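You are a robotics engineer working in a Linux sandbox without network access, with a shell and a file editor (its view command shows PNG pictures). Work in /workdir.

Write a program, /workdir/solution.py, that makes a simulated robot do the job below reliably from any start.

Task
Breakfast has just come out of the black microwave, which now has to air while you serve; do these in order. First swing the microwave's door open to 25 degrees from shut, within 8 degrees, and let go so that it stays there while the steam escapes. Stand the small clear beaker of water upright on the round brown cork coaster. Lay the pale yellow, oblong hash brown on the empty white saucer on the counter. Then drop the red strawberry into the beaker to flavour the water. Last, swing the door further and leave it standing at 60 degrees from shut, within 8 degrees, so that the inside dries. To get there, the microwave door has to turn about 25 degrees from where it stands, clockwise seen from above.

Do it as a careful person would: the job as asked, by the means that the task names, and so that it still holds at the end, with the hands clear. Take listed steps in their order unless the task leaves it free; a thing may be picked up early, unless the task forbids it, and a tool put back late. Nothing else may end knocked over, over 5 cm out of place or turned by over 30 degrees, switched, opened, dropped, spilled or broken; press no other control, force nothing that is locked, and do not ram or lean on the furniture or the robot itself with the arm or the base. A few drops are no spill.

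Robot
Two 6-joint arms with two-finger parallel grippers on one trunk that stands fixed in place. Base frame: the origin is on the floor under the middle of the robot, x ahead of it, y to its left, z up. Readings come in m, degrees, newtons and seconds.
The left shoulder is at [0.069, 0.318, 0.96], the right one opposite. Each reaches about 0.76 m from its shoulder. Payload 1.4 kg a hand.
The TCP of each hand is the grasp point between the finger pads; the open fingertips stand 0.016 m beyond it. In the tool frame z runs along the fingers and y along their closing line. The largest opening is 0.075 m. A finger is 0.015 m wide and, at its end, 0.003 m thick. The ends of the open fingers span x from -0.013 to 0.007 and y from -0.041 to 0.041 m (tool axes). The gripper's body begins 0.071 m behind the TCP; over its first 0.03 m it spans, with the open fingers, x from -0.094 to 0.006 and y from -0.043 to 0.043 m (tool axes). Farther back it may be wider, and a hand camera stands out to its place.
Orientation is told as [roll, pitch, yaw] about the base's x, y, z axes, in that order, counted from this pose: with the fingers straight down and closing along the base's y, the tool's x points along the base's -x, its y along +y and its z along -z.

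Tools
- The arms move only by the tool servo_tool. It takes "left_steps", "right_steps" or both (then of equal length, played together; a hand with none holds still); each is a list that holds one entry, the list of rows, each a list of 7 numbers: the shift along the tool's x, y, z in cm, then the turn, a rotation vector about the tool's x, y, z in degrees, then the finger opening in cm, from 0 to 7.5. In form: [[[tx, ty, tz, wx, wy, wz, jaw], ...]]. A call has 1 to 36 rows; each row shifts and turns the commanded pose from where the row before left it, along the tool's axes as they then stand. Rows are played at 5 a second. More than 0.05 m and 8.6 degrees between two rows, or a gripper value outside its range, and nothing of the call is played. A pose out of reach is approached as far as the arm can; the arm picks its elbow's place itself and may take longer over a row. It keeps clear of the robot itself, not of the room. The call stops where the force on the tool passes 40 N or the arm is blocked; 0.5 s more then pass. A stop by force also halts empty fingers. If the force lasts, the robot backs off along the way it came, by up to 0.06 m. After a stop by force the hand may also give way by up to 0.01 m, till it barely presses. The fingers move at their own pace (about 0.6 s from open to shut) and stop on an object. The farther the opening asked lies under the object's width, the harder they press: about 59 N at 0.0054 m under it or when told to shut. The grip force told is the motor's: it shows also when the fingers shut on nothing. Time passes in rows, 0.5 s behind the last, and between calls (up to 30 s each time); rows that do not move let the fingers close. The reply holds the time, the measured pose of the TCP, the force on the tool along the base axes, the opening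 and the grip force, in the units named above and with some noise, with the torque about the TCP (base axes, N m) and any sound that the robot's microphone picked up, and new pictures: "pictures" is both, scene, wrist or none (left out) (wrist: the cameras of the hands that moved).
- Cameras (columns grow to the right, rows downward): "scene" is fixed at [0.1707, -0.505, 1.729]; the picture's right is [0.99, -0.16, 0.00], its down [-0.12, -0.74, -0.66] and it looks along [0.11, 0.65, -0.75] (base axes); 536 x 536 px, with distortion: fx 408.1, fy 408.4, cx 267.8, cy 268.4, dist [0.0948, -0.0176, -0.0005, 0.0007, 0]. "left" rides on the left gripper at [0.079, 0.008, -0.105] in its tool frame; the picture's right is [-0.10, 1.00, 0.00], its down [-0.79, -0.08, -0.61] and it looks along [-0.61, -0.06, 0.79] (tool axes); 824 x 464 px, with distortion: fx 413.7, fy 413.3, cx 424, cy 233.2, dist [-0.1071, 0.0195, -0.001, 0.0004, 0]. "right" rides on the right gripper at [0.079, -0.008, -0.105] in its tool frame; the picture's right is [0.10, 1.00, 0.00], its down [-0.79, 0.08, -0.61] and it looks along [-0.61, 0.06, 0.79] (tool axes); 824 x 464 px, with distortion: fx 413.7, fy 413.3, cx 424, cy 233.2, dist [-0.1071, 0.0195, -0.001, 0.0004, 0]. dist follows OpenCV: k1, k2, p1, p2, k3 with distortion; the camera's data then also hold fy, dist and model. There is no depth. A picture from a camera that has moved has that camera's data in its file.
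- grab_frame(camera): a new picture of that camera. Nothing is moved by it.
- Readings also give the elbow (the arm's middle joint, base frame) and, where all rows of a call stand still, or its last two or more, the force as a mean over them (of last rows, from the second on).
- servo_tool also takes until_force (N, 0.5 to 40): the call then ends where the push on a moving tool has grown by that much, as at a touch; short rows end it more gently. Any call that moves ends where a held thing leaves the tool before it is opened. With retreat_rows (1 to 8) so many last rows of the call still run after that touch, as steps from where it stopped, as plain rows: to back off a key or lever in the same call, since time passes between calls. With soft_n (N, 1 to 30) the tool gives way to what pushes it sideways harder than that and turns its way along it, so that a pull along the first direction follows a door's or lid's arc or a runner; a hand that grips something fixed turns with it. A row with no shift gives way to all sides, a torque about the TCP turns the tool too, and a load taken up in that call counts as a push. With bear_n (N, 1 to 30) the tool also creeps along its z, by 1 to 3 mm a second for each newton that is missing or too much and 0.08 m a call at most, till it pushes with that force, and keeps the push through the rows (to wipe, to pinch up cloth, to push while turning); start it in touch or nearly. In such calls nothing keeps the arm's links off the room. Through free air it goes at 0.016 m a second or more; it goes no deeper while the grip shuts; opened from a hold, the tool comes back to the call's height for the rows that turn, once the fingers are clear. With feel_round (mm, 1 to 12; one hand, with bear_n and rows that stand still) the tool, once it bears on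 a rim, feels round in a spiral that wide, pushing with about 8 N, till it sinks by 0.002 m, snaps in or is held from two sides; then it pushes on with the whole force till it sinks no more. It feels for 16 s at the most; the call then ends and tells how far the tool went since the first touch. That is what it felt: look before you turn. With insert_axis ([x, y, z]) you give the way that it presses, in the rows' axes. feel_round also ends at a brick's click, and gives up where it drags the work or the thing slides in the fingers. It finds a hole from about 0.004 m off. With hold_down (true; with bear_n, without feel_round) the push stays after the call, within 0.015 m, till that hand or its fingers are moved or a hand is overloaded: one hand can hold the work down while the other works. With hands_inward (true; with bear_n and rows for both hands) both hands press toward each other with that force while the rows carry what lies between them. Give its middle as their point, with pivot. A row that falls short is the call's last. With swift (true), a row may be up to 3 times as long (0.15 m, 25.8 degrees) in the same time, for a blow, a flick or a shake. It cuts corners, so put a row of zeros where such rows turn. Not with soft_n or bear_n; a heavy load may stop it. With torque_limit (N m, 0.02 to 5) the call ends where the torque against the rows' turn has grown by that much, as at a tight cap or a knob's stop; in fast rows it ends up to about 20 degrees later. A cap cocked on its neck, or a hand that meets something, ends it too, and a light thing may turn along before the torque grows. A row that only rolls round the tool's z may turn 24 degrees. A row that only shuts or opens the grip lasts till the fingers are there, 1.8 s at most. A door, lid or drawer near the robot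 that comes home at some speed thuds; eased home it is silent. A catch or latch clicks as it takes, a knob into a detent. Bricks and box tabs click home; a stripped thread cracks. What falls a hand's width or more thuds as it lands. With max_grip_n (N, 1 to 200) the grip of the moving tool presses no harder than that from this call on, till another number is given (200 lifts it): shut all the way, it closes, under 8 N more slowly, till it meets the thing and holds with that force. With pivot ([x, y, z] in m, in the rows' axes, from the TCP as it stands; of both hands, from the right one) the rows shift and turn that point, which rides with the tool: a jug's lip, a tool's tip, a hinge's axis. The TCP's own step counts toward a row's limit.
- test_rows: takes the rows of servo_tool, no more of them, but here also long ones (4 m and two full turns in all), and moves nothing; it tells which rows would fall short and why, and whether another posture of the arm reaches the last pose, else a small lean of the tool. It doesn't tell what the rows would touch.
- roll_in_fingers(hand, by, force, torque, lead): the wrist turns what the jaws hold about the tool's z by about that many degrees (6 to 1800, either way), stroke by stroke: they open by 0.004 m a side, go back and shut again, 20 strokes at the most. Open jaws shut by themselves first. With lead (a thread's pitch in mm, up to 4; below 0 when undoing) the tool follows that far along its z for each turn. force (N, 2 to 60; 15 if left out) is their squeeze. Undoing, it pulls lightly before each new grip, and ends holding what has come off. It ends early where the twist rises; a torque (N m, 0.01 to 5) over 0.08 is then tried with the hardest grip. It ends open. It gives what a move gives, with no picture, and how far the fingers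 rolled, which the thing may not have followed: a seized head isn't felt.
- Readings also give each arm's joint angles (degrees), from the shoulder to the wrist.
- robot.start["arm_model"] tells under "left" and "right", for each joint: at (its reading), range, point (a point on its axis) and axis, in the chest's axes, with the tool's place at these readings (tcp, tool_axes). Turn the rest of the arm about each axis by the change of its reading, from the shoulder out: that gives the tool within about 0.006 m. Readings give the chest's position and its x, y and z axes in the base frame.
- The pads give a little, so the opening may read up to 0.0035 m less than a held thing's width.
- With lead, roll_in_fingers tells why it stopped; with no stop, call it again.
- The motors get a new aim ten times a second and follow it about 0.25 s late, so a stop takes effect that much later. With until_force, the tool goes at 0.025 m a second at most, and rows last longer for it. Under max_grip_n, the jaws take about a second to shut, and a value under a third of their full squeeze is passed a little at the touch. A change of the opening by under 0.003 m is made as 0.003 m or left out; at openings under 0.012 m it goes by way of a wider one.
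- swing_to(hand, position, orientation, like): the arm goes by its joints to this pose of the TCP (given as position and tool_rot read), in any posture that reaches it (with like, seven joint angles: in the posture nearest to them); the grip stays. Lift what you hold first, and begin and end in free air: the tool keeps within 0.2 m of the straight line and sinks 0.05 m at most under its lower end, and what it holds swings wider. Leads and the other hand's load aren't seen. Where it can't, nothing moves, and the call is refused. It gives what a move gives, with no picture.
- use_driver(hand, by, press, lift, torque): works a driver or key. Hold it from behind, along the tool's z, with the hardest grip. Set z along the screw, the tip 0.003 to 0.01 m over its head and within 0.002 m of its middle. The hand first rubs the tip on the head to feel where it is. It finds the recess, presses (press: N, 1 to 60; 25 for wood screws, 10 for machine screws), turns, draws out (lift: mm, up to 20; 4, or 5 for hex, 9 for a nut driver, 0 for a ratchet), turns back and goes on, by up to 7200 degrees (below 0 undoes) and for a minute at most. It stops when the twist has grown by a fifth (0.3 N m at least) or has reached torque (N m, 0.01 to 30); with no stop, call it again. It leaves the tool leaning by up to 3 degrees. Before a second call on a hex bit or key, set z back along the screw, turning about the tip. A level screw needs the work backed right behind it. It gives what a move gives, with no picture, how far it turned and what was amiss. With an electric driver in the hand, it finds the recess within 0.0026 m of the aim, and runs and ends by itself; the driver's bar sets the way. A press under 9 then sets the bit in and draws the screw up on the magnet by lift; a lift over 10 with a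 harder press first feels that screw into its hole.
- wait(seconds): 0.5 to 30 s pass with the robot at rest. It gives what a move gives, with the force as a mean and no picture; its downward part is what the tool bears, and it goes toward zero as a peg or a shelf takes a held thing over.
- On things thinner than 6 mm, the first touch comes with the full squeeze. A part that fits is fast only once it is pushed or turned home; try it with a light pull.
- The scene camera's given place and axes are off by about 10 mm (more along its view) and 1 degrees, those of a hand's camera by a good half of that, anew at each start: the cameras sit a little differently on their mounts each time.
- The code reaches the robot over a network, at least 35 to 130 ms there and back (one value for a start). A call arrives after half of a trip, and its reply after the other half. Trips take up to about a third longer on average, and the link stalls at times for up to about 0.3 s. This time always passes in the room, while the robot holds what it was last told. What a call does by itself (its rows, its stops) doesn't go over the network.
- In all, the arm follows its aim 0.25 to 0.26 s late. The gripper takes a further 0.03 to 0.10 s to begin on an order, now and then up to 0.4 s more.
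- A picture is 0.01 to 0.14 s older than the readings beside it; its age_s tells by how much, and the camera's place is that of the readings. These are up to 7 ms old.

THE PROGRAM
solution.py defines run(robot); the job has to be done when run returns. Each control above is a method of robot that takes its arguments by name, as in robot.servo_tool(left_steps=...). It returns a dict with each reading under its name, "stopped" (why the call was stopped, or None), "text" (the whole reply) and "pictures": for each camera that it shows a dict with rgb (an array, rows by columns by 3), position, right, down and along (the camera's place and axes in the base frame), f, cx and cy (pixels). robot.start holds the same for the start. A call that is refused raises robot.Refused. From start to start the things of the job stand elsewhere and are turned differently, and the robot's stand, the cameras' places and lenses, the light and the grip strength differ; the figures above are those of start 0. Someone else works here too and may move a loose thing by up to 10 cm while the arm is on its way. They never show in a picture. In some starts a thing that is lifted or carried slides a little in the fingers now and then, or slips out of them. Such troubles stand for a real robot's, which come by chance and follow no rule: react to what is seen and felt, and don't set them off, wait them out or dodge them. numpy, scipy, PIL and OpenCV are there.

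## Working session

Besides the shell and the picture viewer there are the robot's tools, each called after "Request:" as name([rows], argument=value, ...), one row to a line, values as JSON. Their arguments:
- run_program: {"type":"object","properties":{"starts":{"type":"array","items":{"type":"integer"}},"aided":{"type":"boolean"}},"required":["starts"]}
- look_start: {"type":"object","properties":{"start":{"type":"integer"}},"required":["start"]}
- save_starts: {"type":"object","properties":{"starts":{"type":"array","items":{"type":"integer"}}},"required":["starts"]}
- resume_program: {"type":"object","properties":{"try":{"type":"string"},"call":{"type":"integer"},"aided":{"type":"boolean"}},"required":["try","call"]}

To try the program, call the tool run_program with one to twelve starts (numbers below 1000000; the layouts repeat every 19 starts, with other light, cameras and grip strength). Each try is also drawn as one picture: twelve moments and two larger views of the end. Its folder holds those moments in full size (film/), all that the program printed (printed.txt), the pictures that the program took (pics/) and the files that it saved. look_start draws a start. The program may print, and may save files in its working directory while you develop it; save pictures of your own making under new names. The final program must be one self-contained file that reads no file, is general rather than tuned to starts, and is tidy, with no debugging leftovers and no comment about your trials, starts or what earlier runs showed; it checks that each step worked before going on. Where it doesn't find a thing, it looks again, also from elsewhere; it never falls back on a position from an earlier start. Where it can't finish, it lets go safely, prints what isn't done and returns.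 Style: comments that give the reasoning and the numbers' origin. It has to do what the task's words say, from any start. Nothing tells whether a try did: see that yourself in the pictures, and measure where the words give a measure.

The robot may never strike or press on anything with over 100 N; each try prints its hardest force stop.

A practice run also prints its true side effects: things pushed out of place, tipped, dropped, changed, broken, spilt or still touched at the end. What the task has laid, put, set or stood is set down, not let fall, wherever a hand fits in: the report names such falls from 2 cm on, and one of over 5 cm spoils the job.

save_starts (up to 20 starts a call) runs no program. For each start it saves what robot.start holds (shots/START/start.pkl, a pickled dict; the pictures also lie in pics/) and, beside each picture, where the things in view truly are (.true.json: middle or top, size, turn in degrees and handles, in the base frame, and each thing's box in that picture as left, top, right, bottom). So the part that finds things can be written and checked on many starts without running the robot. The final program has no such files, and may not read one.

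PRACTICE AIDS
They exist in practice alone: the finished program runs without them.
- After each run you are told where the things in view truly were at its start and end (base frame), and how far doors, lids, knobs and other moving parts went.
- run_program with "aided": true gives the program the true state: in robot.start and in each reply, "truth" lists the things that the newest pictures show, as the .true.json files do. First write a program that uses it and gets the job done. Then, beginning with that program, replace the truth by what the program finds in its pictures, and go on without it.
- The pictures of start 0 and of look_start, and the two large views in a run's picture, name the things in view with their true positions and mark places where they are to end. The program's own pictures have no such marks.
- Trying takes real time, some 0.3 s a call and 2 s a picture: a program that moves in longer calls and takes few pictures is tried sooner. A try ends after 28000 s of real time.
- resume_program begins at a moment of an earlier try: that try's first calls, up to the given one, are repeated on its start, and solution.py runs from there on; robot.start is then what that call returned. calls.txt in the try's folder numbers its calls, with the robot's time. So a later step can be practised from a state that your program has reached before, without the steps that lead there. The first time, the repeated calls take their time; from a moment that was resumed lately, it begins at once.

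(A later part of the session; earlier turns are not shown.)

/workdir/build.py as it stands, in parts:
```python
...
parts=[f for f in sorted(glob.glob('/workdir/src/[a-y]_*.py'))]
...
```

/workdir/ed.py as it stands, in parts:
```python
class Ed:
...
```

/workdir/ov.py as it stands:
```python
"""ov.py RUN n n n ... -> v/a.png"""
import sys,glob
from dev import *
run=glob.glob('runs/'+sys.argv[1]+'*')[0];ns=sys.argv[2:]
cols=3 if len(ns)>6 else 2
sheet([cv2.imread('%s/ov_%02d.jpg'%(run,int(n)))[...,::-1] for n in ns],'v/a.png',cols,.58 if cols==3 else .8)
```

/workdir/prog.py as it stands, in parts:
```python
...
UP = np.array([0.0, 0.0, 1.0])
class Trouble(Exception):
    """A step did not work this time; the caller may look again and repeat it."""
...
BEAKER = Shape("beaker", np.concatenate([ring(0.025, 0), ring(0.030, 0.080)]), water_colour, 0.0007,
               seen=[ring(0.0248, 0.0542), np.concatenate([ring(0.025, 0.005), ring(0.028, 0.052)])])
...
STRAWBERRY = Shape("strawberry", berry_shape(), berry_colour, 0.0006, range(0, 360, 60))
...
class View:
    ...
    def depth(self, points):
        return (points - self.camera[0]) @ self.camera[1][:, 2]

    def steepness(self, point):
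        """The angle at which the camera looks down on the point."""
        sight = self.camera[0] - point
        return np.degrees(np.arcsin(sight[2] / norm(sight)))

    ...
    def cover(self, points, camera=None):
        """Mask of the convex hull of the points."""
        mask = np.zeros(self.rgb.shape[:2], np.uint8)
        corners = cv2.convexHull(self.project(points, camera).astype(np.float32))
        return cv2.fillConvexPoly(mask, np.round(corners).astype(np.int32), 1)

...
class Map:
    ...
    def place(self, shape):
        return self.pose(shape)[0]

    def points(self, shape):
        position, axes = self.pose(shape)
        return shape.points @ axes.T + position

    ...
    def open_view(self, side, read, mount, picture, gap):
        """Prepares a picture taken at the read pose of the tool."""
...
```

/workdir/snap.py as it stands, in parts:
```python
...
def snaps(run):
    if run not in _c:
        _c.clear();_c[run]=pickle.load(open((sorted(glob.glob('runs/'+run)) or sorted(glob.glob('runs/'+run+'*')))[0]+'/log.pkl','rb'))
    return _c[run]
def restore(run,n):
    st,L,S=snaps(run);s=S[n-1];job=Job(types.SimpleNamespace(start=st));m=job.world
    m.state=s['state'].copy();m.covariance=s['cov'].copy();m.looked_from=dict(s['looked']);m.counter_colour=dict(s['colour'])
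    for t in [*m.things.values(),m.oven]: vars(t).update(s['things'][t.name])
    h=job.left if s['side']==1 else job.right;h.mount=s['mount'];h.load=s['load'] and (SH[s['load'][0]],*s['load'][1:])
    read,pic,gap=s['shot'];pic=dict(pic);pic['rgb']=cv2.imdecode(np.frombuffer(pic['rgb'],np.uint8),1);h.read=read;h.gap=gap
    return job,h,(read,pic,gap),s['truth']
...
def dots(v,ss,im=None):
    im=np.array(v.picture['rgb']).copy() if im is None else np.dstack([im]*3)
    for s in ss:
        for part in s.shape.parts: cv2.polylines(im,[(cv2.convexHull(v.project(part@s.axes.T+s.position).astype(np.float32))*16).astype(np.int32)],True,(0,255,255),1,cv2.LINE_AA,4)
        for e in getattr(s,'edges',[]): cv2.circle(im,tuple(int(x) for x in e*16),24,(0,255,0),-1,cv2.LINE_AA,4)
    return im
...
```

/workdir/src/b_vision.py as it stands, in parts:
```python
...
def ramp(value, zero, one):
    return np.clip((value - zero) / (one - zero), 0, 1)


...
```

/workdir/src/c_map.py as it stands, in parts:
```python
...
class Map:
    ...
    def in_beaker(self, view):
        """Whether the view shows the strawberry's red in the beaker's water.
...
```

```bash
cd /workdir && cat > tmp_a.py <<'E'
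from snap import *
import sys
out=[];leaf=[]
for run in sorted(glob.glob('runs/02[0-5]_start*')):
    run=run[5:]
    try: S=snaps(run)[2]
    except Exception as e: continue
    was=False;after=False
    for n in range(3,len(S)+1):
        s=S[n-1]
        if s['load'] and s['load'][0]=='strawberry': was=True
        elif was: after=True
        if not s['things']['beaker']['known'] or s['things']['beaker']['held']: continue
        job,h,shot,T=restore(run,n);m=job.world
        if n<len(S) and not (S[n]['things']['beaker']['held']) and S[n]['things']['beaker']['known']:
            m.state=S[n]['state'].copy();m.looked_from[h.side]=shot[0]
        v=m.open_view(h.side,shot[0],h.mount,shot[1],shot[2])
        if h.load: continue
        red=(v.channels[1]>0.35)&(v.channels[2]>-0.25)
        if v.depth(m.place(BEAKER))>0.04:
            a=v.cover(BEAKER.seen+m.place(BEAKER))*v.free;b=v.cover(BEAKER.parts[0]+m.place(BEAKER))*v.free
            if b.sum()>50: out.append((run,n,after,(red*a).sum()/max(a.sum(),1),(red*b).sum()/max(b.sum(),1),b.sum(),v.steepness(m.place(BEAKER)+.054*UP)))
        t=m.things[STRAWBERRY]
        if t.known and not t.held and not after and v.depth(m.place(STRAWBERRY))>.04:
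            a=cv2.erode(v.cover(m.points(STRAWBERRY)),np.ones((3,3)))*v.free*(v.channels[1]<-.2)
            if a.sum()>20: leaf.append((run,n,a.sum(),*np.percentile(v.channels[2][a>0],[10,50,90]),np.percentile(v.channels[0][a>0],10)))
pickle.dump((out,leaf),open('tmp.pkl','wb'))
neg=[o for o in out if not o[2]];pos=[o for o in out if o[2]]
print(len(neg),len(pos))
for k in (3,4):
    print('neg top',k,[(o[0][4:],o[1],round(o[3],3),round(o[4],3),int(o[5])) for o in sorted(neg,key=lambda o:-o[k])[:8]])
print('pos',sorted([(round(o[6]),round(o[3],2),round(o[4],2)) for o in pos]))
L=np.array([l[2:] for l in leaf]);print(len(L),'leaf blue p10/50/90, light p10: percentiles over views');print(np.percentile(L,[0,5,50,95,100],axis=0).round(2))
print([(l[0][4:],l[1],int(l[2]),round(l[4],2)) for l in sorted(leaf,key=lambda l:-l[4])[:10]])
E
time python tmp_a.py 2>&1 | sed 's/np.float64//g; s/np.float32//g; s/[()]//g' | cut -c1-2500
```

```text
341 149
neg top 3 ['start5712', 35, 0.017, 0.0, 1382, 'start5712', 36, 0.013, 0.0, 409, 'start5712', 34, 0.008, 0.0, 2140, 'start1905', 17, 0.004, 0.0, 5176, 'start3816', 10, 0.003, 0.0, 286, 'start5712', 13, 0.002, 0.0, 7450, 'start1', 18, 0.001, 0.0, 9326, 'start1905', 16, 0.0, 0.0, 5202]
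neg top 4 ['start1905', 17, 0.004, 0.0, 5176, 'start1', 4, 0.0, 0.0, 839, 'start1', 5, 0.0, 0.0, 1745, 'start1', 6, 0.0, 0.0, 1625, 'start1', 7, 0.0, 0.0, 2837, 'start1', 8, 0.0, 0.0, 2003, 'start1', 10, 0.0, 0.0, 253, 'start1', 11, 0.0, 0.0, 5930]
pos [14, 0.01, 0.03, 24, 0.01, 0.04, 24, 0.01, 0.05, 25, 0.01, 0.04, 29, 0.06, 0.18, 29, 0.06, 0.18, 29, 0.06, 0.18, 29, 0.06, 0.19, 29, 0.06, 0.19, 29, 0.06, 0.19, 29, 0.06, 0.19, 29, 0.14, 0.31, 30, 0.1, 0.3, 30, 0.1, 0.31, 30, 0.1, 0.31, 30, 0.1, 0.31, 30, 0.1, 0.32, 30, 0.1, 0.32, 30, 0.11, 0.32, 31, 0.01, 0.02, 31, 0.01, 0.03, 31, 0.02, 0.07, 31, 0.02, 0.07, 31, 0.02, 0.07, 31, 0.02, 0.08, 31, 0.03, 0.08, 31, 0.03, 0.09, 31, 0.09, 0.35, 31, 0.09, 0.39, 31, 0.09, 0.39, 31, 0.1, 0.4, 31, 0.1, 0.41, 31, 0.1, 0.42, 31, 0.11, 0.43, 31, 0.14, 0.27, 32, 0.07, 0.19, 32, 0.07, 0.19, 32, 0.07, 0.19, 32, 0.07, 0.19, 32, 0.07, 0.2, 32, 0.07, 0.21, 32, 0.07, 0.21, 33, 0.0, 0.0, 33, 0.0, 0.0, 33, 0.0, 0.0, 33, 0.0, 0.0, 33, 0.0, 0.0, 33, 0.0, 0.0, 33, 0.0, 0.0, 34, 0.06, 0.12, 35, 0.09, 0.25, 35, 0.09, 0.25, 35, 0.09, 0.25, 35, 0.09, 0.25, 35, 0.09, 0.26, 35, 0.09, 0.26, 35, 0.1, 0.26, 36, 0.08, 0.21, 36, 0.09, 0.25, 36, 0.1, 0.25, 36, 0.1, 0.25, 36, 0.1, 0.25, 36, 0.1, 0.25, 36, 0.1, 0.25, 36, 0.1, 0.26, 36, 0.29, 0.4, 37, 0.09, 0.23, 37, 0.09, 0.25, 37, 0.1, 0.25, 37, 0.1, 0.25, 37, 0.1, 0.25, 37, 0.1, 0.25, 37, 0.11, 0.27, 37, 0.11, 0.28, 37, 0.11, 0.28, 37, 0.11, 0.28, 37, 0.11, 0.28, 37, 0.11, 0.28, 37, 0.15, 0.29, 38, 0.11, 0.28, 38, 0.13, 0.27, 39, 0.11, 0.27, 39, 0.11, 0.28, 39, 0.11, 0.28, 39, 0.11, 0.28, 39, 0.12, 0.29, 39, 0.12, 0.29, 39, 0.12, 0.29, 39, 0.14, 0.26, 40, 0.27, 0.39, 41, 0.19, 0.33, 42, 0.05, 0.07, 42, 0.12, 0.29, 42, 0.12, 0.29, 42, 0.12, 0.29, 42, 0.13, 0.29, 42, 0.13, 0.29, 42, 0.13, 0.29, 42, 0.13, 0.3, 42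, 0.19, 0.35, 43, 0.11, 0.25, 43, 0.11, 0.26, 43, 0.11, 0.26, 43, 0.11, 0.26, 43, 0.11, 0.26, 43, 0.11, 0.26, 44, 0.13, 0.26, 45, 0.06, 0.1, 45, 0.13, 0.26, 45, 0.13, 0.26, 45, 0.13, 0.26, 45, 0.15, 0.3, 45, 0.15, 0.31, 46, 0.14, 0.29, 46, 0.14, 0.29, 46, 0.14, 0.29, 46, 0.14, 0.29, 46, 0.14, 0.29, 46, 0.14, 0.29, 46, 0.19, 0.36, 47, 0.14, 0.29, 47, 0.16, 0.35, 47, 0.16, 0.35, 47, 0.17, 0.35, 47, 0.17, 0.35, 47, 0.17, 0.35, 47, 0.17, 0.35, 47, 0.17, 0.35, 48, 0.22, 0.35, 50, 0.17, 0.33, 50, 0.17, 0.33, 50, 0.17, 0.33, 50, 0.17, 0.33, 50, 0.17, 0.34, 50, 0.17, 0.34, 50, 0.17, 0.34, 50, 0.22, 0.42, 50, 0.27, 0.34, 53, 0.21, 0.38, 54, 0.23, 0.4, 54, 0.24, 0.42, 56, 0.26, 0.45, 57, 0.24, 0.4, 58, 0.27, 0.45, 59, 0.13, 0.19, 61, 0.12, 0.17, 64, 0.13, 0.2, 69, 0.17, 0.24, 69, 0.35, 0.48]
146 leaf blue p10/50/90, light p10: percentiles over views
[[  21.     -1.16   -1.05   -0.87   -2.9 ]
 [  49.     -1.08   -0.95   -0.82   -2.69]
 [ 336.     -0.91   -0.78   -0.62   -1.72]
 [2354.     -0.39   -0.21   -0.04   -1.1 ]
 [2946.      0.07    0.1     0.15   -0.29]]
['start1', 28, 29, 0.1, 'start1', 30, 130, 0.08, 'start1', 29, 64, 0.07, 'start3811', 12, 51, 0.02, 'start3816', 25, 897, -0.14, 'start1905', 19, 1114, -0.17, 'start3816', 24, 683, -0.18, 'start1905', 18, 809, -0.2, 'start1905', 17, 541, -0.21, 'start3816', 16, 21, -0.22]
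real	0m17.550s
user	0m15.674s
sys	0m1.285s
```

```bash
cd /workdir && cat > tmp_a.py <<'E'
from ed import Ed
e=Ed('b_vision.py')
e('''    """Deep red or leaf green; the closing fills the neutral seam between the two."""
    score = np.maximum(ramp(red, 0.2, 1.0) * ramp(blue, -0.6, -0.35), ramp(red, -0.1, -0.35))
''','''    """Deep red or leaf green; the closing fills the neutral seam between the two."""
    leaf = ramp(red, -0.1, -0.35) * ramp(blue, 0.05, -0.15)  # in warm light black lacks red, but not blue
    score = np.maximum(ramp(red, 0.2, 1.0) * ramp(blue, -0.6, -0.35), leaf)
''')
e=Ed('c_map.py')
e('''        """Whether the view shows the strawberry's red in the beaker's water.

        It shows from above only, for the beaker's wall washes the red out.
        """
        water = view.cover(BEAKER.seen + self.place(BEAKER)) * view.free
''','''        """Whether the view shows the strawberry's red on the water's surface, where it floats.

        It shows from above only, for the beaker's wall washes the red out.
        """
        water = view.cover(BEAKER.parts[0] + self.place(BEAKER)) * view.free
''')
e('max(water.sum(), 1)\n        return share > 0.03  # the berry makes 0.1 to 0.3 of it, things behind the beaker 0.01','max(water.sum(), 500)\n        return share > 0.03  # the berry makes 0.1 to 0.45 of it, things behind the beaker under 0.005')
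e('''        if berry.handled and not berry.located:
            berry.held = self.things[BEAKER].known and self.in_beaker(view)
''','''        if berry.handled and not berry.held:
            berry.held = self.things[BEAKER].known and self.in_beaker(view)
''')
e=Ed('f_job.py')
e('''        if not plans:
            raise Trouble(f"no hand can take''','''        if not plans:
            thing.known = thing.fresh  # what doesn't show from nearby is searched for anew
            raise Trouble(f"no hand can take''')
e('''                    raise Trouble(f"the {shape.name} is not in front of the hand")''','''                    thing.known = False
                    raise Trouble(f"the {shape.name} is not in front of the hand")''')
E
python tmp_a.py; cat build.py | head -40
```

```text
import glob,sys
parts=[f for f in sorted(glob.glob('/workdir/src/[a-y]_*.py'))]
def text(dev,tail=True):
    s='\n\n'.join(open(f).read().rstrip('\n')+'\n' for f in parts+(['/workdir/src/z_dev.py'] if dev and tail else []))
    if dev:
        for a,b in (('        view.matched = True','        view.matched = True; view.sightings.append(sighting)'),('        self.matched = False','        self.sightings = []; self.matched = False'),('        best = max(fits,','        view.held = best = max(fits,'),('        surprise = weights','        sighting.surprise = surprise = weights'),('        share = (red * water)','        view.redness = share = (red * water)')):
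            assert s.count(a)==1,a
            s=s.replace(a,b)
    return s
open('/workdir/prog.py','w').write(text(True,False))
if len(sys.argv)>1: open('/workdir/solution.py','w').write(text(sys.argv[1]=='dev'))
```

```bash
cd /workdir && awk '/>> pick_up hash/{f=1} />> pick_up straw/{f=0} f' runs/025_start5706/log.txt | sed 's/ (none)//' | cut -c1-210 | head -120
```

```text
>> pick_up hash brown
 #68 t118.9 r n15 jaw7.5 [ 0.2389 -0.2593  1.0404] err [-0.4  0.7  0.4] 0.2 F [2.8, 0.9, 2.8] gap 0.0748 0.0   
PLAN hash brown 11.8 left [180.     0.    46.     6.     0.01]
>> inspect 
 #69 t122.6 l n12 jaw7.5 [0.4402 0.121  1.0253] err [1.4 0.6 0. ] 0.2 F [-4.0, 2.4, -3.0] gap 0.075 0.0   
 #70 t123.4 l n1 jaw7.5 [0.4402 0.121  1.0254] err [1.4 0.6 0.1] 0.2 F [-3.4, 1.6, -2.1] gap 0.075 0.1   
LOOK 17 l lev 0.8493 door 23.6 hash v1.0 s1.00 f1.0 x0| stra v1.0 s0.97 f0.9 x1| beak v0.4 s0.75 f0.7 x3|  
PLAN hash brown 11.5 left [180.     0.    46.     6.     0.01]
 #71 t129.2 l n16 jaw7.5 [0.5    0.1449 0.9668] err [0.1 1.2 1.6] 0.3 F [-10.5, 1.5, -4.2] gap 0.075 0.0   
 #72 t129.9 l n1 jaw7.5 [0.5002 0.1446 0.9673] err [0.3 0.9 2.1] 0.3 F [-5.7, -0.2, -2.4] gap 0.075 0.1   
LOOK 18 l lev 0.8500 door 23.5 coas v0.5 s0.97 f0.9 x7| hash v1.0 s0.94 f0.9 x1| stra v1.0 s0.95 f0.9 x1| beak v1.0 s0.94 f-0.1 x7|  
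PLAN hash brown 11.0 left [180.     0.    46.     6.     0.01]
 #73 t138.3 l n25 jaw7.5 [0.4371 0.0515 1.0233] err [-0.1  0.7  0.8] 0.2 F [-7.9, 7.5, -5.2] gap 0.075 0.1   
 #74 t139.0 l n1 jaw7.5 [0.4371 0.0515 1.0235] err [-0.1  0.7  1. ] 0.2 F [-5.5, 4.1, -3.4] gap 0.075 0.0   
LOOK 19 l lev 0.8499 door 23.6 hash v0.7 s1.00 f1.0 x4| stra v1.0 s0.98 f0.9 x1|  
PLAN hash brown 11.2 left [180.     0.    46.     6.     0.01]
 #75 t146.1 l n24 jaw7.5 [0.5369 0.1349 0.9048] err [0.6 0.3 1.9] 0.4 F [-8.8, -1.8, -1.3] gap 0.075 0.0   
 #76 t147.1 l n2 jaw6.8 [0.5365 0.1351 0.9048] err [0.2 0.5 1.9] 0.3 F [-7.1, -0.6, -1.2] gap 0.068 0.0 {'max_grip_n': 200}  
 #77 t147.8 l n1 jaw6.8 [0.5366 0.1351 0.9048] err [0.3 0.5 1.9] 0.3 F [-7.3, -1.0, -0.5] gap 0.068 0.0   
LOOK 20 l lev 0.8499 door 23.6 hash v1.0 s0.88 f0.9 x1|  
 #78 t149.8 l n5 jaw6.8 [0.5356 0.1196 0.8912] err [ 0.6 -0.3  1.5] 0.4 F [-0.9, 1.2, 1.3] gap 0.068 0.0 {'until_force': 22.0}  
 #79 t150.5 l n1 jaw6.8 [0.5341 0.1201 0.8911] err [-0.9  0.2  1.4] 0.1 F [-7.8, 0.6, -1.4] gap 0.068 0.0   
 #80 t151.3 l n1 jaw6.8 [0.5339 0.1197 0.8903] err [-1.1 -0.2  0.6] 0.1 F [-5.2, 0.9, -0.1] gap 0.068 0.1   
SETTLE 1.6 1.3 
 #81 t152.0 l n1 jaw6.8 [0.5339 0.1196 0.8904] err [-1.1 -0.3  0.7] 0.1 F [-5.9, 0.3, -0.2] gap 0.068 0.0   
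LOOK 21 l lev 0.8499 door 23.5 hash v1.0 s0.81 f0.9 x5|  
 #82 t153.9 l n5 jaw6.8 [0.5335 0.104  0.878 ] err [ 0.3 -0.9  0.1] 0.4 F [0.6, 0.5, 1.2] gap 0.068 0.1 {'until_force': 22.0}  
SETTLE 1.0 1.0 
 #83 t154.7 l n1 jaw6.8 [0.5335 0.104  0.878 ] err [ 0.3 -0.9  0.1] 0.4 F [1.1, 0.7, 2.1] gap 0.068 0.0   
LOOK 22 l lev 0.8499 door 23.5   
 #84 t156.0 l n3 jaw6.8 [0.5334 0.1039 0.8779] err [ 0.2 -1.1  0. ] 0.4 F [0.3, -0.2, 0.2] gap 0.068 0.2 {'until_force': 22.0}  
SETTLE 1.1 1.1 
 #85 t157.0 l n2 jaw6.3 [0.5328 0.1038 0.8771] err [-0.4 -1.2 -0.8] 0.2 F [-5.8, 0.8, 0.8] gap 0.063 0.1   
 #86 t158.1 l n3 jaw5.7 [0.5327 0.1039 0.8767] err [-0.5 -1.1 -1.2] 0.4 F [-4.4, 0.4, 0.5] gap 0.057 0.1 {'max_grip_n': 2.2}  
 #87 t159.1 l n1 jaw6.2 [0.535  0.1037 0.8772] err [ 1.8 -1.3 -0.7] 0.4 F [-4.8, 0.7, 0.7] gap 0.062 0.0 {'max_grip_n': 200}  
 #88 t160.0 l n1 jaw5.6 [0.5348 0.1037 0.8772] err [ 1.6 -1.3 -0.7] 0.4 F [-0.2, 0.4, 1.0] gap 0.056 0.5 {'max_grip_n': 200}  
 #89 t161.0 l n1 jaw6.1 [0.5354 0.1035 0.8774] err [ 2.2 -1.5 -0.5] 0.5 F [1.1, 0.2, 1.5] gap 0.061 0.2 {'max_grip_n': 200}  
 #90 t161.9 l n1 jaw5.5 [0.5353 0.1035 0.8774] err [ 2.1 -1.5 -0.5] 0.5 F [1.4, 0.3, 1.5] gap 0.0552 0.6 {'max_grip_n': 200}  
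 #91 t162.9 l n1 jaw6.1 [0.5353 0.1035 0.8774] err [ 2.1 -1.5 -0.5] 0.5 F [0.3, -0.4, 1.5] gap 0.06 0.0 {'max_grip_n': 200}  
 #92 t164.1 l n1 jaw5.5 [0.5353 0.1035 0.8774] err [ 2.1 -1.5 -0.5] 0.5 F [1.1, 0.2, 1.4] gap 0.0532 5.0 {'max_grip_n': 200}  
 #93 t165.1 l n2 jaw0.0 [0.5353 0.1035 0.8773] err [ 2.1 -1.5 -0.6] 0.5 F [1.4, 0.4, 1.0] gap 0.0532 5.1 {'max_grip_n': 1.54}  
>> set_down 
 #94 t166.9 l n6 jaw0.0 [0.5333 0.1022 0.8966] err [-2.1 -1.4 -5.7] 1.1 F [-4.8, 1.2, -2.0] gap 0.0532 4.9   
 #95 t167.7 l n1 jaw0.0 [0.536  0.1048 0.8981] err [ 0.6  1.2 -4.2] 0.3 F [-4.8, 0.8, -1.0] gap 0.0532 4.2   
 #96 t168.5 l n1 jaw0.0 [0.5341 0.1024 0.9006] err [-1.3 -1.2 -1.7] 0.5 F [5.8, 0.5, -0.9] gap 0.0532 4.2   
SETTLE 6.2 2.5 load
 #97 t169.2 l n1 jaw0.0 [0.5342 0.1027 0.9006] err [-1.2 -0.9 -1.7] 0.6 F [0.1, 0.1, -1.6] gap 0.0532 4.5   
LOOK 23 l lev 0.8499 door 23.5   HELD hash brown [ 3.1 -0.5 27.5] rot [-3. -6. 75.] v0.8 s0.56 true []
 #98 t174.4 l n36 jaw0.0 [0.5069 0.116  0.9523] err [ 127.9 -148.3   36.2] 55.5 F [-7.3, 1.9, -3.3] gap 0.0254 0.0  stopped in row 7 (left hand): the held thing left the tool; the commanded pose is now the meas
!! set_down the hash brown slipped out of the fingers
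>> recover 
JAW 0 left true [0.5102 0.117  0.9466] h-85 t41 lean9 z-level 0.0967
 #99 t175.3 l n2 jaw0.0 [0.5072 0.1164 0.9525] err [0.3 0.4 0.2] 0.1 F [-5.1, 0.8, -1.9] gap 0.0104 0.0   
 #100 t176.3 l n2 jaw0.0 [0.5072 0.1163 0.9525] err [0.3 0.3 0.2] 0.1 F [-2.7, 0.5, -1.1] gap 0.0 24.1   
 #101 t177.9 l n5 jaw0.0 [0.5082 0.1172 0.9805] err [ 0.8  0.7 -0.1] 0.1 F [2.9, -1.2, -0.7] gap 0.0 24.6   
JAW 0.075 left true [0.5113 0.118  0.9747] h-85 t41 lean9 z-level 0.1249
 #102 t179.4 l n2 jaw7.5 [0.5082 0.117  0.9805] err [ 0.8  0.5 -0.1] 0.1 F [1.0, -0.6, -0.6] gap 0.0748 0.0   
>> confirm 
 #103 t180.2 l n1 jaw7.5 [0.5082 0.117  0.9805] err [ 0.8  0.5 -0.1] 0.1 F [1.0, -0.6, -0.6] gap 0.0748 0.0   
LOOK 24 l lev 0.8501 door 23.4 coas v0.5 s0.88 f0.9 x0| hash v0.3 s0.90 f1.0 x1| stra v1.0 s0.97 f0.9 x1| beak v1.0 s0.95 f-0.1 x2|  
>> pick_up hash brown
 #104 t186.4 l n22 jaw7.5 [0.2425 0.3104 1.0408] err [-0.8 -0.4 -0.9] 0.2 F [0.1, -0.6, -2.0] gap 0.0748 0.2   
PLAN hash brown 4.2 left [  0.     0.   -10.     0.     0.01]
 #105 t191.2 l n16 jaw7.5 [0.5289 0.1186 0.9116] err [ 0.  -0.1  2.4] 0.7 F [-9.1, 2.4, -2.5] gap 0.0748 0.1   
 #106 t192.3 l n2 jaw6.8 [0.5289 0.1176 0.9118] err [ 0.  -1.1  2.6] 0.2 F [-4.7, 0.9, -0.2] gap 0.0678 0.1 {'max_grip_n': 200}  
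 #107 t193.1 l n1 jaw6.8 [0.5289 0.1176 0.9118] err [ 0.  -1.1  2.6] 0.2 F [-4.6, 1.3, -0.9] gap 0.0678 0.1   
LOOK 25 l lev 0.8499 door 23.3 coas v0.3 s1.00 f0.9 x2| hash v1.0 s0.94 f1.0 x0|  
 #108 t195.2 l n5 jaw6.8 [0.5308 0.1143 0.8925] err [1.  0.2 2.4] 0.4 F [1.0, -0.3, 1.6] gap 0.0678 0.1 {'until_force': 22.0}  
 #109 t195.9 l n1 jaw6.8 [0.5286 0.1136 0.8887] err [-1.2 -0.5 -1.4] 0.4 F [-7.5, 1.4, -0.8] gap 0.0678 0.1   
 #110 t196.7 l n1 jaw6.8 [0.5301 0.1142 0.8894] err [ 0.3  0.1 -0.7] 0.2 F [-1.8, -0.1, -0.7] gap 0.0678 0.1   
SETTLE 2.6 0.8 
 #111 t197.4 l n1 jaw6.8 [0.5301 0.1142 0.8894] err [ 0.3  0.1 -0.7] 0.2 F [-1.6, 0.0, 0.5] gap 0.0678 0.0   
LOOK 26 l lev 0.8500 door 23.3 coas v0.3 s0.95 f0.8 x1| sauc v0.2 s0.94 f0.6 x1| hash v1.0 s0.89 f1.0 x0|  
 #112 t199.3 l n5 jaw6.8 [0.5314 0.1115 0.8737] err [1.4 0.7 1.9] 0.5 F [-4.7, 2.0, 0.7] gap 0.0678 0.1 {'until_force': 22.0}  
 #113 t200.1 l n1 jaw6.8 [0.5312 0.1106 0.8733] err [ 1.2 -0.2  1.5] 0.5 F [-4.7, 1.2, 1.6] gap 0.0676 0.0   
 #114 t200.9 l n1 jaw6.8 [0.5315 0.111  0.8738] err [1.5 0.2 2. ] 0.7 F [10.2, -0.3, 4.3] gap 0.0676 0.1   
 #115 t201.6 l n1 jaw6.8 [0.5307 0.1111 0.8732] err [0.7 0.3 1.4] 0.3 F [-2.7, 1.8, 0.5] gap 0.0678 0.0   
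 #116 t202.5 l n1 jaw6.8 [0.5307 0.111  0.8733] err [0.7 0.2 1.5] 0.3 F [3.8, 0.1, 1.5] gap 0.0678 0.0   
SETTLE 2.5 1.7 
 #117 t203.2 l n1 jaw6.8 [0.5306 0.111  0.873 ] err [0.6 0.2 1.2] 0.3 F [-2.1, 0.9, 1.9] gap 0.0678 0.1   
LOOK 27 l lev 0.8501 door 23.3 coas v0.3 s1.00 f0.8 x1| hash v1.0 s0.78 f0.9 x1|  
 #118 t204.7 l n3 jaw6.8 [0.5305 0.1111 0.8731] err [1.1 0.7 1.6] 0.3 F [-0.3, 0.9, 1.7] gap 0.0678 0.3 {'until_force': 22.0}  
 #119 t205.4 l n1 jaw6.8 [0.5308 0.1108 0.873 ] err [1.4 0.4 1.5] 0.2 F [1.9, 0.8, 3.3] gap 0.0676 0.1   
 #120 t206.2 l n1 jaw6.8 [0.5308 0.1109 0.8731] err [1.4 0.5 1.6] 0.2 F [6.0, -0.2, 4.1] gap 0.0676 0.1   
 #121 t206.9 l n1 jaw6.8 [0.5306 0.1109 0.8733] err [1.2 0.5 1.8] 0.4 F [6.6, 0.2, 4.2] gap 0.0676 0.1   
 #122 t207.7 l n1 jaw6.8 [0.5304 0.1109 0.873 ] err [1.  0.5 1.5] 0.4 F [1.7, 0.8, 2.7] gap 0.0676 0.0   
SETTLE 2.1 1.9 
 #123 t208.7 l n2 jaw6.3 [0.5299 0.1108 0.8729] err [0.5 0.4 1.4] 0.4 F [1.2, 1.2, 2.9] gap 0.0628 1.2   
 #124 t210.0 l n3 jaw5.7 [0.5297 0.1105 0.8728] err [0.3 0.1 1.3] 0.2 F [-2.8, 2.4, 2.8] gap 0.056 0.4 {'max_grip_n': 2.2}  
 #125 t210.8 l n1 jaw6.1 [0.5297 0.1106 0.8728] err [0.3 0.2 1.3] 0.2 F [-4.1, 1.9, 2.8] gap 0.0612 0.0 {'max_grip_n': 200}  
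 #126 t211.7 l n1 jaw5.5 [0.5297 0.1103 0.8728] err [ 0.3 -0.1  1.3] 0.3 F [-3.1, 2.8, 1.8] gap 0.0552 0.4 {'max_grip_n': 200}  
 #127 t212.5 l n1 jaw6.1 [0.5284 0.1104 0.873 ] err [-1.  -0.   1.5] 0.3 F [1.8, 0.7, 3.9] gap 0.06 0.1 {'max_grip_n': 200}  
 #128 t213.4 l n1 jaw5.5 [0.5281 0.109  0.873 ] err [-1.3 -1.4  1.5] 0.1 F [1.8, 1.2, 3.3] gap 0.0542 0.1 {'max_grip_n': 200}  
 #129 t214.2 l n1 jaw6.0 [0.5277 0.1091 0.8729] err [-1.7 -1.3  1.4] 0.2 F [1.3, 2.2, 3.7] gap 0.0592 0.2 {'max_grip_n': 200}  
 #130 t215.4 l n1 jaw5.4 [0.5283 0.1089 0.873 ] err [-1.1 -1.5  1.5] 0.1 F [4.5, 0.0, 4.7] gap 0.054 0.1 {'max_grip_n': 200}  
 #131 t216.3 l n1 jaw5.9 [0.5275 0.1088 0.8731] err [-1.9 -1.6  1.6] 0.3 F [0.0, 1.1, 4.1] gap 0.059 0.1 {'max_grip_n': 200}  
 #132 t217.3 l n1 jaw5.3 [0.5281 0.1087 0.873 ] err [-1.3 -1.7  1.5] 0.3 F [0.6, 1.7, 3.0] gap 0.0532 1.6 {'max_grip_n': 200}  
 #133 t218.2 l n1 jaw5.9 [0.5274 0.1086 0.8733] err [-2.  -1.8  1.8] 0.4 F [0.3, 0.0, 4.5] gap 0.0582 0.0 {'max_grip_n': 200}  
 #134 t219.0 l n1 jaw5.3 [0.5276 0.1085 0.8733] err [-1.8 -1.9  1.8] 0.3 F [-4.0, 1.4, 1.7] gap 0.0528 3.0 {'max_grip_n': 200}  
 #135 t220.0 l n2 jaw0.0 [0.5276 0.1085 0.8733] err [-1.8 -1.9  1.8] 0.3 F [-3.5, 1.5, 2.4] gap 0.0528 3.0 {'max_grip_n': 1.54}  
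>> set_down 
 #136 t221.7 l n6 jaw0.0 [0.5214 0.1068 0.8895] err [-6.3 -1.8 -8.8] 1.7 F [-3.6, 0.8, -1.9] gap 0.0528 3.0   
 #137 t222.5 l n1 jaw0.0 [0.5263 0.109  0.8934] err [-1.4  0.4 -4.9] 0.8 F [-6.2, 0.2, -1.9] gap 0.0528 3.2   
 #138 t223.2 l n1 jaw0.0 [0.5295 0.1082 0.896 ] err [ 1.8 -0.4 -2.3] 0.1 F [1.3, -0.3, -0.8] gap 0.0528 3.3   
SETTLE 11.0 3.0 load
 #139 t224.0 l n1 jaw0.0 [0.5295 0.1085 0.8961] err [ 1.8 -0.1 -2.2] 0.1 F [6.1, -1.3, 0.9] gap 0.0528 2.3   
LOOK 28 l lev 0.8501 door 23.3 coas v0.4 s0.92 f0.8 x10| sauc v0.3 s0.91 f0.6 x2|  HELD hash brown [ 5.7 -0.1 23.9] rot [ 4. -4. 92.] v0.7 s0.93 true []
 #140 t256.9 l n36 jaw0.0 [0.5004 0.1416 0.9181] err [  96.5 -103.4   15.3] 129.3 F [-2.1, -0.1, -1.3] gap 0.0342 0.0  stopped in row 9 (left hand): the held thing left the tool; the commanded pose is now the m
!! set_down the hash brown slipped out of the fingers
>> recover 
JAW 0 left true [0.4992 0.1417 0.915 ] h81 t13 lean-8 z-level 0.0649
 #141 t257.8 l n2 jaw0.0 [0.5002 0.1411 0.9181] err [-0.2 -0.5  0. ] 0.0 F [3.9, 0.7, 0.5] gap 0.0192 0.1   
 #142 t258.8 l n2 jaw0.0 [0.5005 0.1421 0.918 ] err [ 0.1  0.5 -0.1] 0.1 F [-2.0, -1.2, 0.8] gap 0.0 24.7   
 #143 t260.8 l n7 jaw0.0 [0.5011 0.1428 0.9774] err [ 0.5  0.5 -1. ] 0.1 F [-2.7, 0.1, -1.8] gap 0.0 24.8   
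JAW 0.075 left true [0.4998 0.1426 0.9741] h81 t13 lean-8 z-level 0.1240
 #144 t262.3 l n2 jaw7.5 [0.5002 0.1432 0.9791] err [-0.4  0.9  0.7] 0.3 F [-3.7, -0.8, -2.0] gap 0.0748 0.1   
>> confirm 
 #145 t263.1 l n1 jaw7.5 [0.5002 0.1432 0.9791] err [-0.4  0.9  0.7] 0.3 F [-3.8, -1.0, -2.5] gap 0.0748 0.1   
LOOK 29 l lev 0.8498 door 23.4 coas v0.2 s1.00 f0.9 x1| sauc v0.5 s0.90 f0.6 x2| hash v1.0 s1.00 f1.0 x0|  
>> pick_up hash brown
```

```bash
cd /workdir && python ov.py 025_start5706 22 23 24 27 28 29; cat runs/025_start5706/printed.txt | cut -c1-200 | tail; cat src/e_hand.py
```

```text
Trouble: the hash brown slipped out of the fingers
Trouble: the hash brown slipped out of the fingers
# ------------------------------------------------------------------------------- motion

WIDE_OPEN = 0.075
NO_GRIP_LIMIT = 200
# Step lengths for one row (0.2 s); a row turns 1 degree for each 4 mm of these.
TRAVEL, CARRY, CREEP = 0.028, 0.014, 0.008
TURN_LENGTH = 0.004
LONGEST_ROW = 0.034  # 8.5 degrees, just within the servo's limit
# Room kept on the way, where the arm trails its command and cuts corners.
TRAVEL_CLEARANCE = 0.022
# The joints' friction shows as up to about 15 N, so only more than that is a touch.
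TOUCH_FORCE = 22.0
MOVE_ERROR = 0.013  # the soft joints leave a free move up to about a centimetre off its goal
BEAKER_SLIDE = 0.015  # how far the smooth beaker may sink in the fingers between two looks
# Friction stops each joint about this many degrees short of its aim, whichever way it goes.
JOINT_DRAG = np.array([0.22, 0.42, 0.36, 0.38, 0.34, 0.32])


def way_length(start, end):
    return np.maximum(norm(end[0] - start[0]),
                      TURN_LENGTH * np.degrees(norm(turn_between(start[1], end[1]))))


class Hand:
    """One arm. Its methods take true poses and turn them into readings with the map."""

    def __init__(self, robot, name, room):
        self.robot, self.name, self.room, self.world = robot, name, room, room.world
        self.side = 1 if name == "left" else -1
        self.other = None
        self.note(robot.start)
        self.start_afresh()
        self.jaw = self.gap
        self.mount = None  # the camera's position and axes in the tool
        self.load = None  # the held shape, and its position and axes in the tool
        self.trail = None  # the poses of the last move
        self.random = np.random.default_rng(0)

    def start_afresh(self):
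        """At the start and after a stop, the servo's aim is taken to be where the tool is."""
        self.wanted = self.read  # what the tool should read after the rows so far
        self.aim = self.read  # where these rows have put the servo's aim, to get it there
        self.drift = np.zeros(6)  # the way (-1 to 1) that each joint has last been going
        self.sag = np.zeros(6)  # degrees by which the aim has to lead, apart from friction

    def note(self, reply):
        angles = reply[self.name + "_tool_rot"]
        self.read = (np.array(reply[self.name + "_position"], float),
                     Rotation.from_euler("xyz", angles, degrees=True).as_matrix() @ FINGERS_DOWN)
        self.gap = float(np.clip(reply[self.name + "_finger_gap"], 0, WIDE_OPEN))
        self.grip_force = reply[self.name + "_grip_force"]

    @property
    def pose(self):
        return self.world.true_pose(self.side, *self.read)

    def load_spheres(self):
        if not self.load:
            return np.zeros((0, 4))
        shape, position, axes = self.load
        # The beaker's foot must not catch on anything if it slides down on the way.
        sunk = position - BEAKER_SLIDE * (shape is BEAKER) * axes[:, 2]
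        return np.concatenate([load_spheres(*self.load), load_spheres(shape, sunk, axes)[:12]])

    def spheres(self):
        position, axes = self.pose
        return arm_spheres(self.side, position[None], axes[None], self.gap, self.load_spheres())

    def joints(self, position, axes):
        return joints_for(self.side, *self.world.read_pose(self.side, position, axes))

    # ------------------------------------------------------------------------- the servo

    def send(self, rows, **options):
        """Plays rows of shifts (cm) and turns; raises Blocked if a move is stopped."""
        rows = [[*map(float, row), 100 * float(self.jaw)] for row in rows]
        try:
            reply = self.robot.servo_tool(**{self.name + "_steps": [rows]}, **options)
        except self.robot.Refused as refusal:
            self.start_afresh()
            raise Trouble(f"the {self.name} arm refused a move: {refusal}")
        self.note(reply)
        self.other.note(reply)
        # A row that falls short ends the call like a stop, but only the text says so.
        stopped = reply["stopped"] or "out of reach" in reply["text"] and "it fell short"
        if stopped:
            self.start_afresh()
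            if np.any(np.array(rows)[:, :6]):
                raise Blocked(f"the {self.name} arm was stopped: {stopped}")
        return reply

    def play(self, positions, axes, **options):
        """Goes through these read poses, one a row, with the aim ahead by what the joints lag."""
        before = joints_for(self.side, self.wanted[0][None], self.wanted[1][None])
        joints = off_the_stops(self.side, joints_for(self.side, positions, axes), 1.5)
        end = Chain(self.side, joints[-1])
        self.wanted = end.tcp[0], end.axes[0]
        for row, change in enumerate(np.diff(joints, axis=0, prepend=before)):
            self.drift = np.clip(self.drift + change / JOINT_DRAG, -1, 1)
            joints[row] += JOINT_DRAG * self.drift + self.sag
        chain, rows = Chain(self.side, off_the_stops(self.side, joints, 0.6)), []
        for aim in zip(chain.tcp, chain.axes):
            parts = int(way_length(self.aim, aim) / LONGEST_ROW) + 1
            for position, turned in zip(*straight(self.aim, aim, np.arange(1, parts + 1) / parts)):
                back = self.aim[1].T
                rows.append([*(100 * back @ (position - self.aim[0])),
                             *np.degrees(back @ turn_between(self.aim[1], turned))])
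                self.aim = position, turned
        for first in range(0, len(rows), 36):
            self.send(rows[first:first + 36], **options)

    def move(self, *waypoints, step=CREEP, **options):
        """Goes straight from each waypoint to the next, easing in and out over two rows."""
        start = self.world.true_pose(self.side, *self.wanted)
        legs = [straight(start, start, [0])]
        for goal in waypoints:
            count = int(np.ceil(way_length(start, goal) / step)) + 2
            speeds = np.minimum(np.minimum(np.arange(1, count + 1), np.arange(count, 0, -1)), 3)
            legs.append(straight(start, goal, np.cumsum(speeds) / speeds.sum()))
            start = goal
        self.trail = joined(legs)
        self.play(*self.world.read_pose(self.side, *joined(legs[1:])), **options)

    def check_arrival(self, allowed):
        """A hand that stays this far off its goal lies on something, too lightly to show
        through the friction. Then it goes back by 0.025 along the way it came."""
        if norm(self.read[0] - self.wanted[0]) > allowed:
            positions, axes = self.trail
            apart = norm(positions - self.pose[0])
            index = max(np.flatnonzero(apart[:np.argmin(apart)] > 0.025), default=0)
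            self.wanted, self.sag = self.read, np.zeros(6)
            self.move((positions[index], axes[index]))
            raise Blocked(f"something holds the {self.name} hand back")

    def settle(self, within=0.0015, allowed=MOVE_ERROR):
        """Leads the soft joints on till the tool reads what it should; for free air only."""
        for _ in range(4):
            self.check_arrival(allowed)
            if max(norm(self.read[0] - self.wanted[0]), way_length(self.read, self.wanted) / 1.5) < within:
                return
            wanted, read = joints_for(self.side, *map(np.array, zip(self.wanted, self.read)))
            missing = wanted - read
            self.drift = np.clip(self.drift + 1.5 * missing / JOINT_DRAG, -1, 1)
            self.sag += 0.6 * missing
            self.sag /= max(abs(self.sag).max() / 1.5, 1)  # no load here bends a joint further
            self.play(self.wanted[0][None], self.wanted[1][None])
        self.check_arrival(allowed / 2)

    def set_jaw(self, opening, **options):
        """Opens or shuts the fingers, and waits till they are at rest."""
        self.jaw = opening
        for _ in range(4):
            before = self.gap
            self.send(np.zeros((2, 6)), **options)
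            if abs(self.gap - before) < 0.0006 or abs(self.gap - opening) < 0.0015:
                return

    def grasp_firmly(self, force):
        """Shuts the fingers with this force; two seconds of rows let them get there."""
        self.jaw = 0
        self.send(np.zeros((10, 6)), max_grip_n=force)

    def grasp_gently(self, width, force):
        """Shuts the fingers on soft food of about this width.

        Told to shut with a small force, they may run on for some millimetres after the touch,
        and at about 3 N a millimetre that makes a dent. So they are sent to ever smaller
        openings, 0.6 mm at a time, each by way of a wider one since they make no step under
        3 mm. Once they press, a limit below that force keeps them where they are.
        """
        self.set_jaw(width + 0.009)
        opening = self.jaw = width + 0.003
        self.send(np.zeros((3, 6)), max_grip_n=force)
        while self.grip_force < force and opening > width - 0.011:
            opening = min(opening - 0.0002, self.gap - 0.0006)
            for jaw in (opening + 0.006, opening):
                self.jaw = jaw
                self.send(np.zeros((1, 6)), max_grip_n=NO_GRIP_LIMIT)
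        self.jaw = 0
        self.send(np.zeros((2, 6)), max_grip_n=max(0.7 * force, 1))

    def photograph(self):
        """The read pose, the picture and the opening; the still row lets the hand come to rest."""
        picture = self.send(np.zeros((1, 6)), pictures="wrist")["pictures"][self.name]
        return self.read, picture, self.gap

    def find_mount(self, shots):
        """Corrects the camera's given place on the hand by where it sees the fingertips."""
        (position, axes), picture, gap = shots[0]
        given = (axes.T @ (picture["position"] - position),
                 axes.T @ np.stack([picture[key] for key in ("right", "down", "along")], axis=-1))
        self.mount = given
        found = [View(picture, gap).fingertips(given) for _, picture, gap in shots]
        found = [pixels for pixels in found if pixels is not None]
        if not found:
            return False
        tips = (FINGERTIP + [0, gap / 2, 0]) * [[1, -1, 1], [1, 1, 1]]
        view = View(picture, gap)

        def mount(change):  # in units of the mount's stated error, 5 mm and 0.6 degrees
            return given[0] + 0.005 * change[3:], turn(0.01 * change[:3]) @ given[1]

        def misfit(change):
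            off = view.project(tips, mount(change)) - np.median(found, axis=0)
            return np.concatenate([off.ravel() / 0.5, change])

        self.mount = mount(least_squares(misfit, np.zeros(6)).x)
        return True

    # ---------------------------------------------------------------------------- paths

    def strain(self, position, axes, **surroundings):
        """A cost for each pose, infinite if it is out of reach or in something."""
        room = joint_room(self.joints(position, axes))
        cost = np.full(len(position), np.inf)
        reached = room > 0
        if np.ndim(surroundings.get("door_angles")):
            surroundings["door_angles"] = surroundings["door_angles"][reached]
        if reached.any():
            clearance = self.room.clearance(self, position[reached], axes[reached], **surroundings)
            cost[reached] = (2 * ramp(room[reached], 14, 0) ** 2
                             + 10 * ((0.03 - np.minimum(clearance, 0.03)) / 0.03) ** 3
                             + np.where(clearance < -0.003, np.inf, 0))
        return cost

    def squeeze(self, waypoints):
        """By how much (m) the way falls short of the room wanted: at worst, and summed up."""
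        legs = [straight(start, end, np.linspace(0, 1, 2 + int(way_length(start, end) / 0.008)))
                for start, end in zip(waypoints, waypoints[1:])]
        position, axes = joined(legs)
        joints = self.joints(position, axes)
        room = joint_room(joints)
        # A degree beyond a joint's limit, or of a sudden swing of a joint, counts as 0.01 m.
        overreach = 0.01 * (np.maximum(min(room[0], 0) - 0.3 - room, 0)
                            + np.maximum(abs(np.gradient(joints, axis=0)).max(axis=1) - 12, 0))
        clearance = self.room.clearance(self, position, axes)
        # Close to an end, the way need not be much freer than that end itself.
        gone = np.append(0, np.cumsum(way_length((position[:-1], axes[:-1]), (position[1:], axes[1:]))))
        wanted = np.minimum(clearance[0] + 0.1 * gone, clearance[-1] + 0.1 * (gone[-1] - gone))
        wanted = np.minimum(wanted - 0.003, TRAVEL_CLEARANCE)
        short = np.maximum(wanted - clearance, 0) + overreach
        # Half of the room wanted is the least that will do.
        return (short - np.maximum(wanted, 0.004) / 2).max(), short.sum()

    def route(self, goal):
        """The waypoints of a free way to the goal, the simplest first; None if there is none."""
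        start = self.pose
        options = [[]]
        for rise in (0, 0.015, 0.03, 0.05, 0.08, 0.12):
            top = max(start[0][2], goal[0][2]) + rise
            up, over = raised(start, top - start[0][2]), raised(goal, top - goal[0][2])
            options += [[up], [over], [up, over]]
        if not self.load:
            options += [[backed_off(start, back), backed_off(goal, on)]
                        for back in (0, 0.05, 0.1) for on in (0, 0.05, 0.1)]
        tried = []
        for vias in options:
            tried.append((*self.squeeze([start, *vias, goal]), vias))
            if tried[-1][1] == 0:
                return [via for via in vias
                        if min(way_length(via, start), way_length(via, goal)) > 0.001] + [goal]
        # Otherwise three waypoints are moved about at random, and what frees the way is kept.
        # Water may only be turned about the vertical.
        tipping = 0 if self.load and self.load[0] is BEAKER else 0.6
        lowest = min(start[0][2], goal[0][2])
        vias = list(zip(*straight(start, goal, [0.2, 0.5, 0.8])))
        best = (*self.squeeze([start, *vias, goal]), vias)
        for _ in range(700):
            size = self.random.choice([0.005, 0.015, 0.04])
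            shift = self.random.normal(0, size, 3)
            turned = turn(self.random.normal(0, size * 6, 3) * [tipping, tipping, 1])
            chosen = self.random.random(3) < 0.5
            vias = [(np.maximum(via[0] + shift, [-1, -1, lowest]), turned @ via[1]) if moved else via
                    for via, moved in zip(best[2], chosen)]
            best = min(best, (*self.squeeze([start, *vias, goal]), vias), key=lambda way: way[1])
            if best[1] == 0:
                break
        worst, _, vias = min(tried + [best], key=lambda way: way[0])
        return vias + [goal] if worst <= 0 else None

    def rise(self, height):
        """Goes up to this height over the counter, and back if need be, as far as is free."""
        start = self.pose
        missing = self.world.level + height - start[0][2]
        if missing < 0.005:
            return
        back = -start[0] * [1, 1, 0] / norm(start[0][:2])
        for share in (1, 0.6, 0.3):
            for slope in (0, 0.5, 1):
                goal = start[0] + share * missing * (UP + slope * back), start[1]
                if self.squeeze([start, goal])[0] <= 0:
                    return self.move(goal, step=CARRY)

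    def travel(self, goals):
        """Goes to the first of the goals to which there is a way, and returns its index."""
        for index, goal in enumerate(goals):
            waypoints = self.route(goal)
            if waypoints:
                self.move(*waypoints, step=CARRY if self.load else TRAVEL)
                self.check_arrival(MOVE_ERROR)
                return index
        raise Trouble(f"there is no free way for the {self.name} arm")
```

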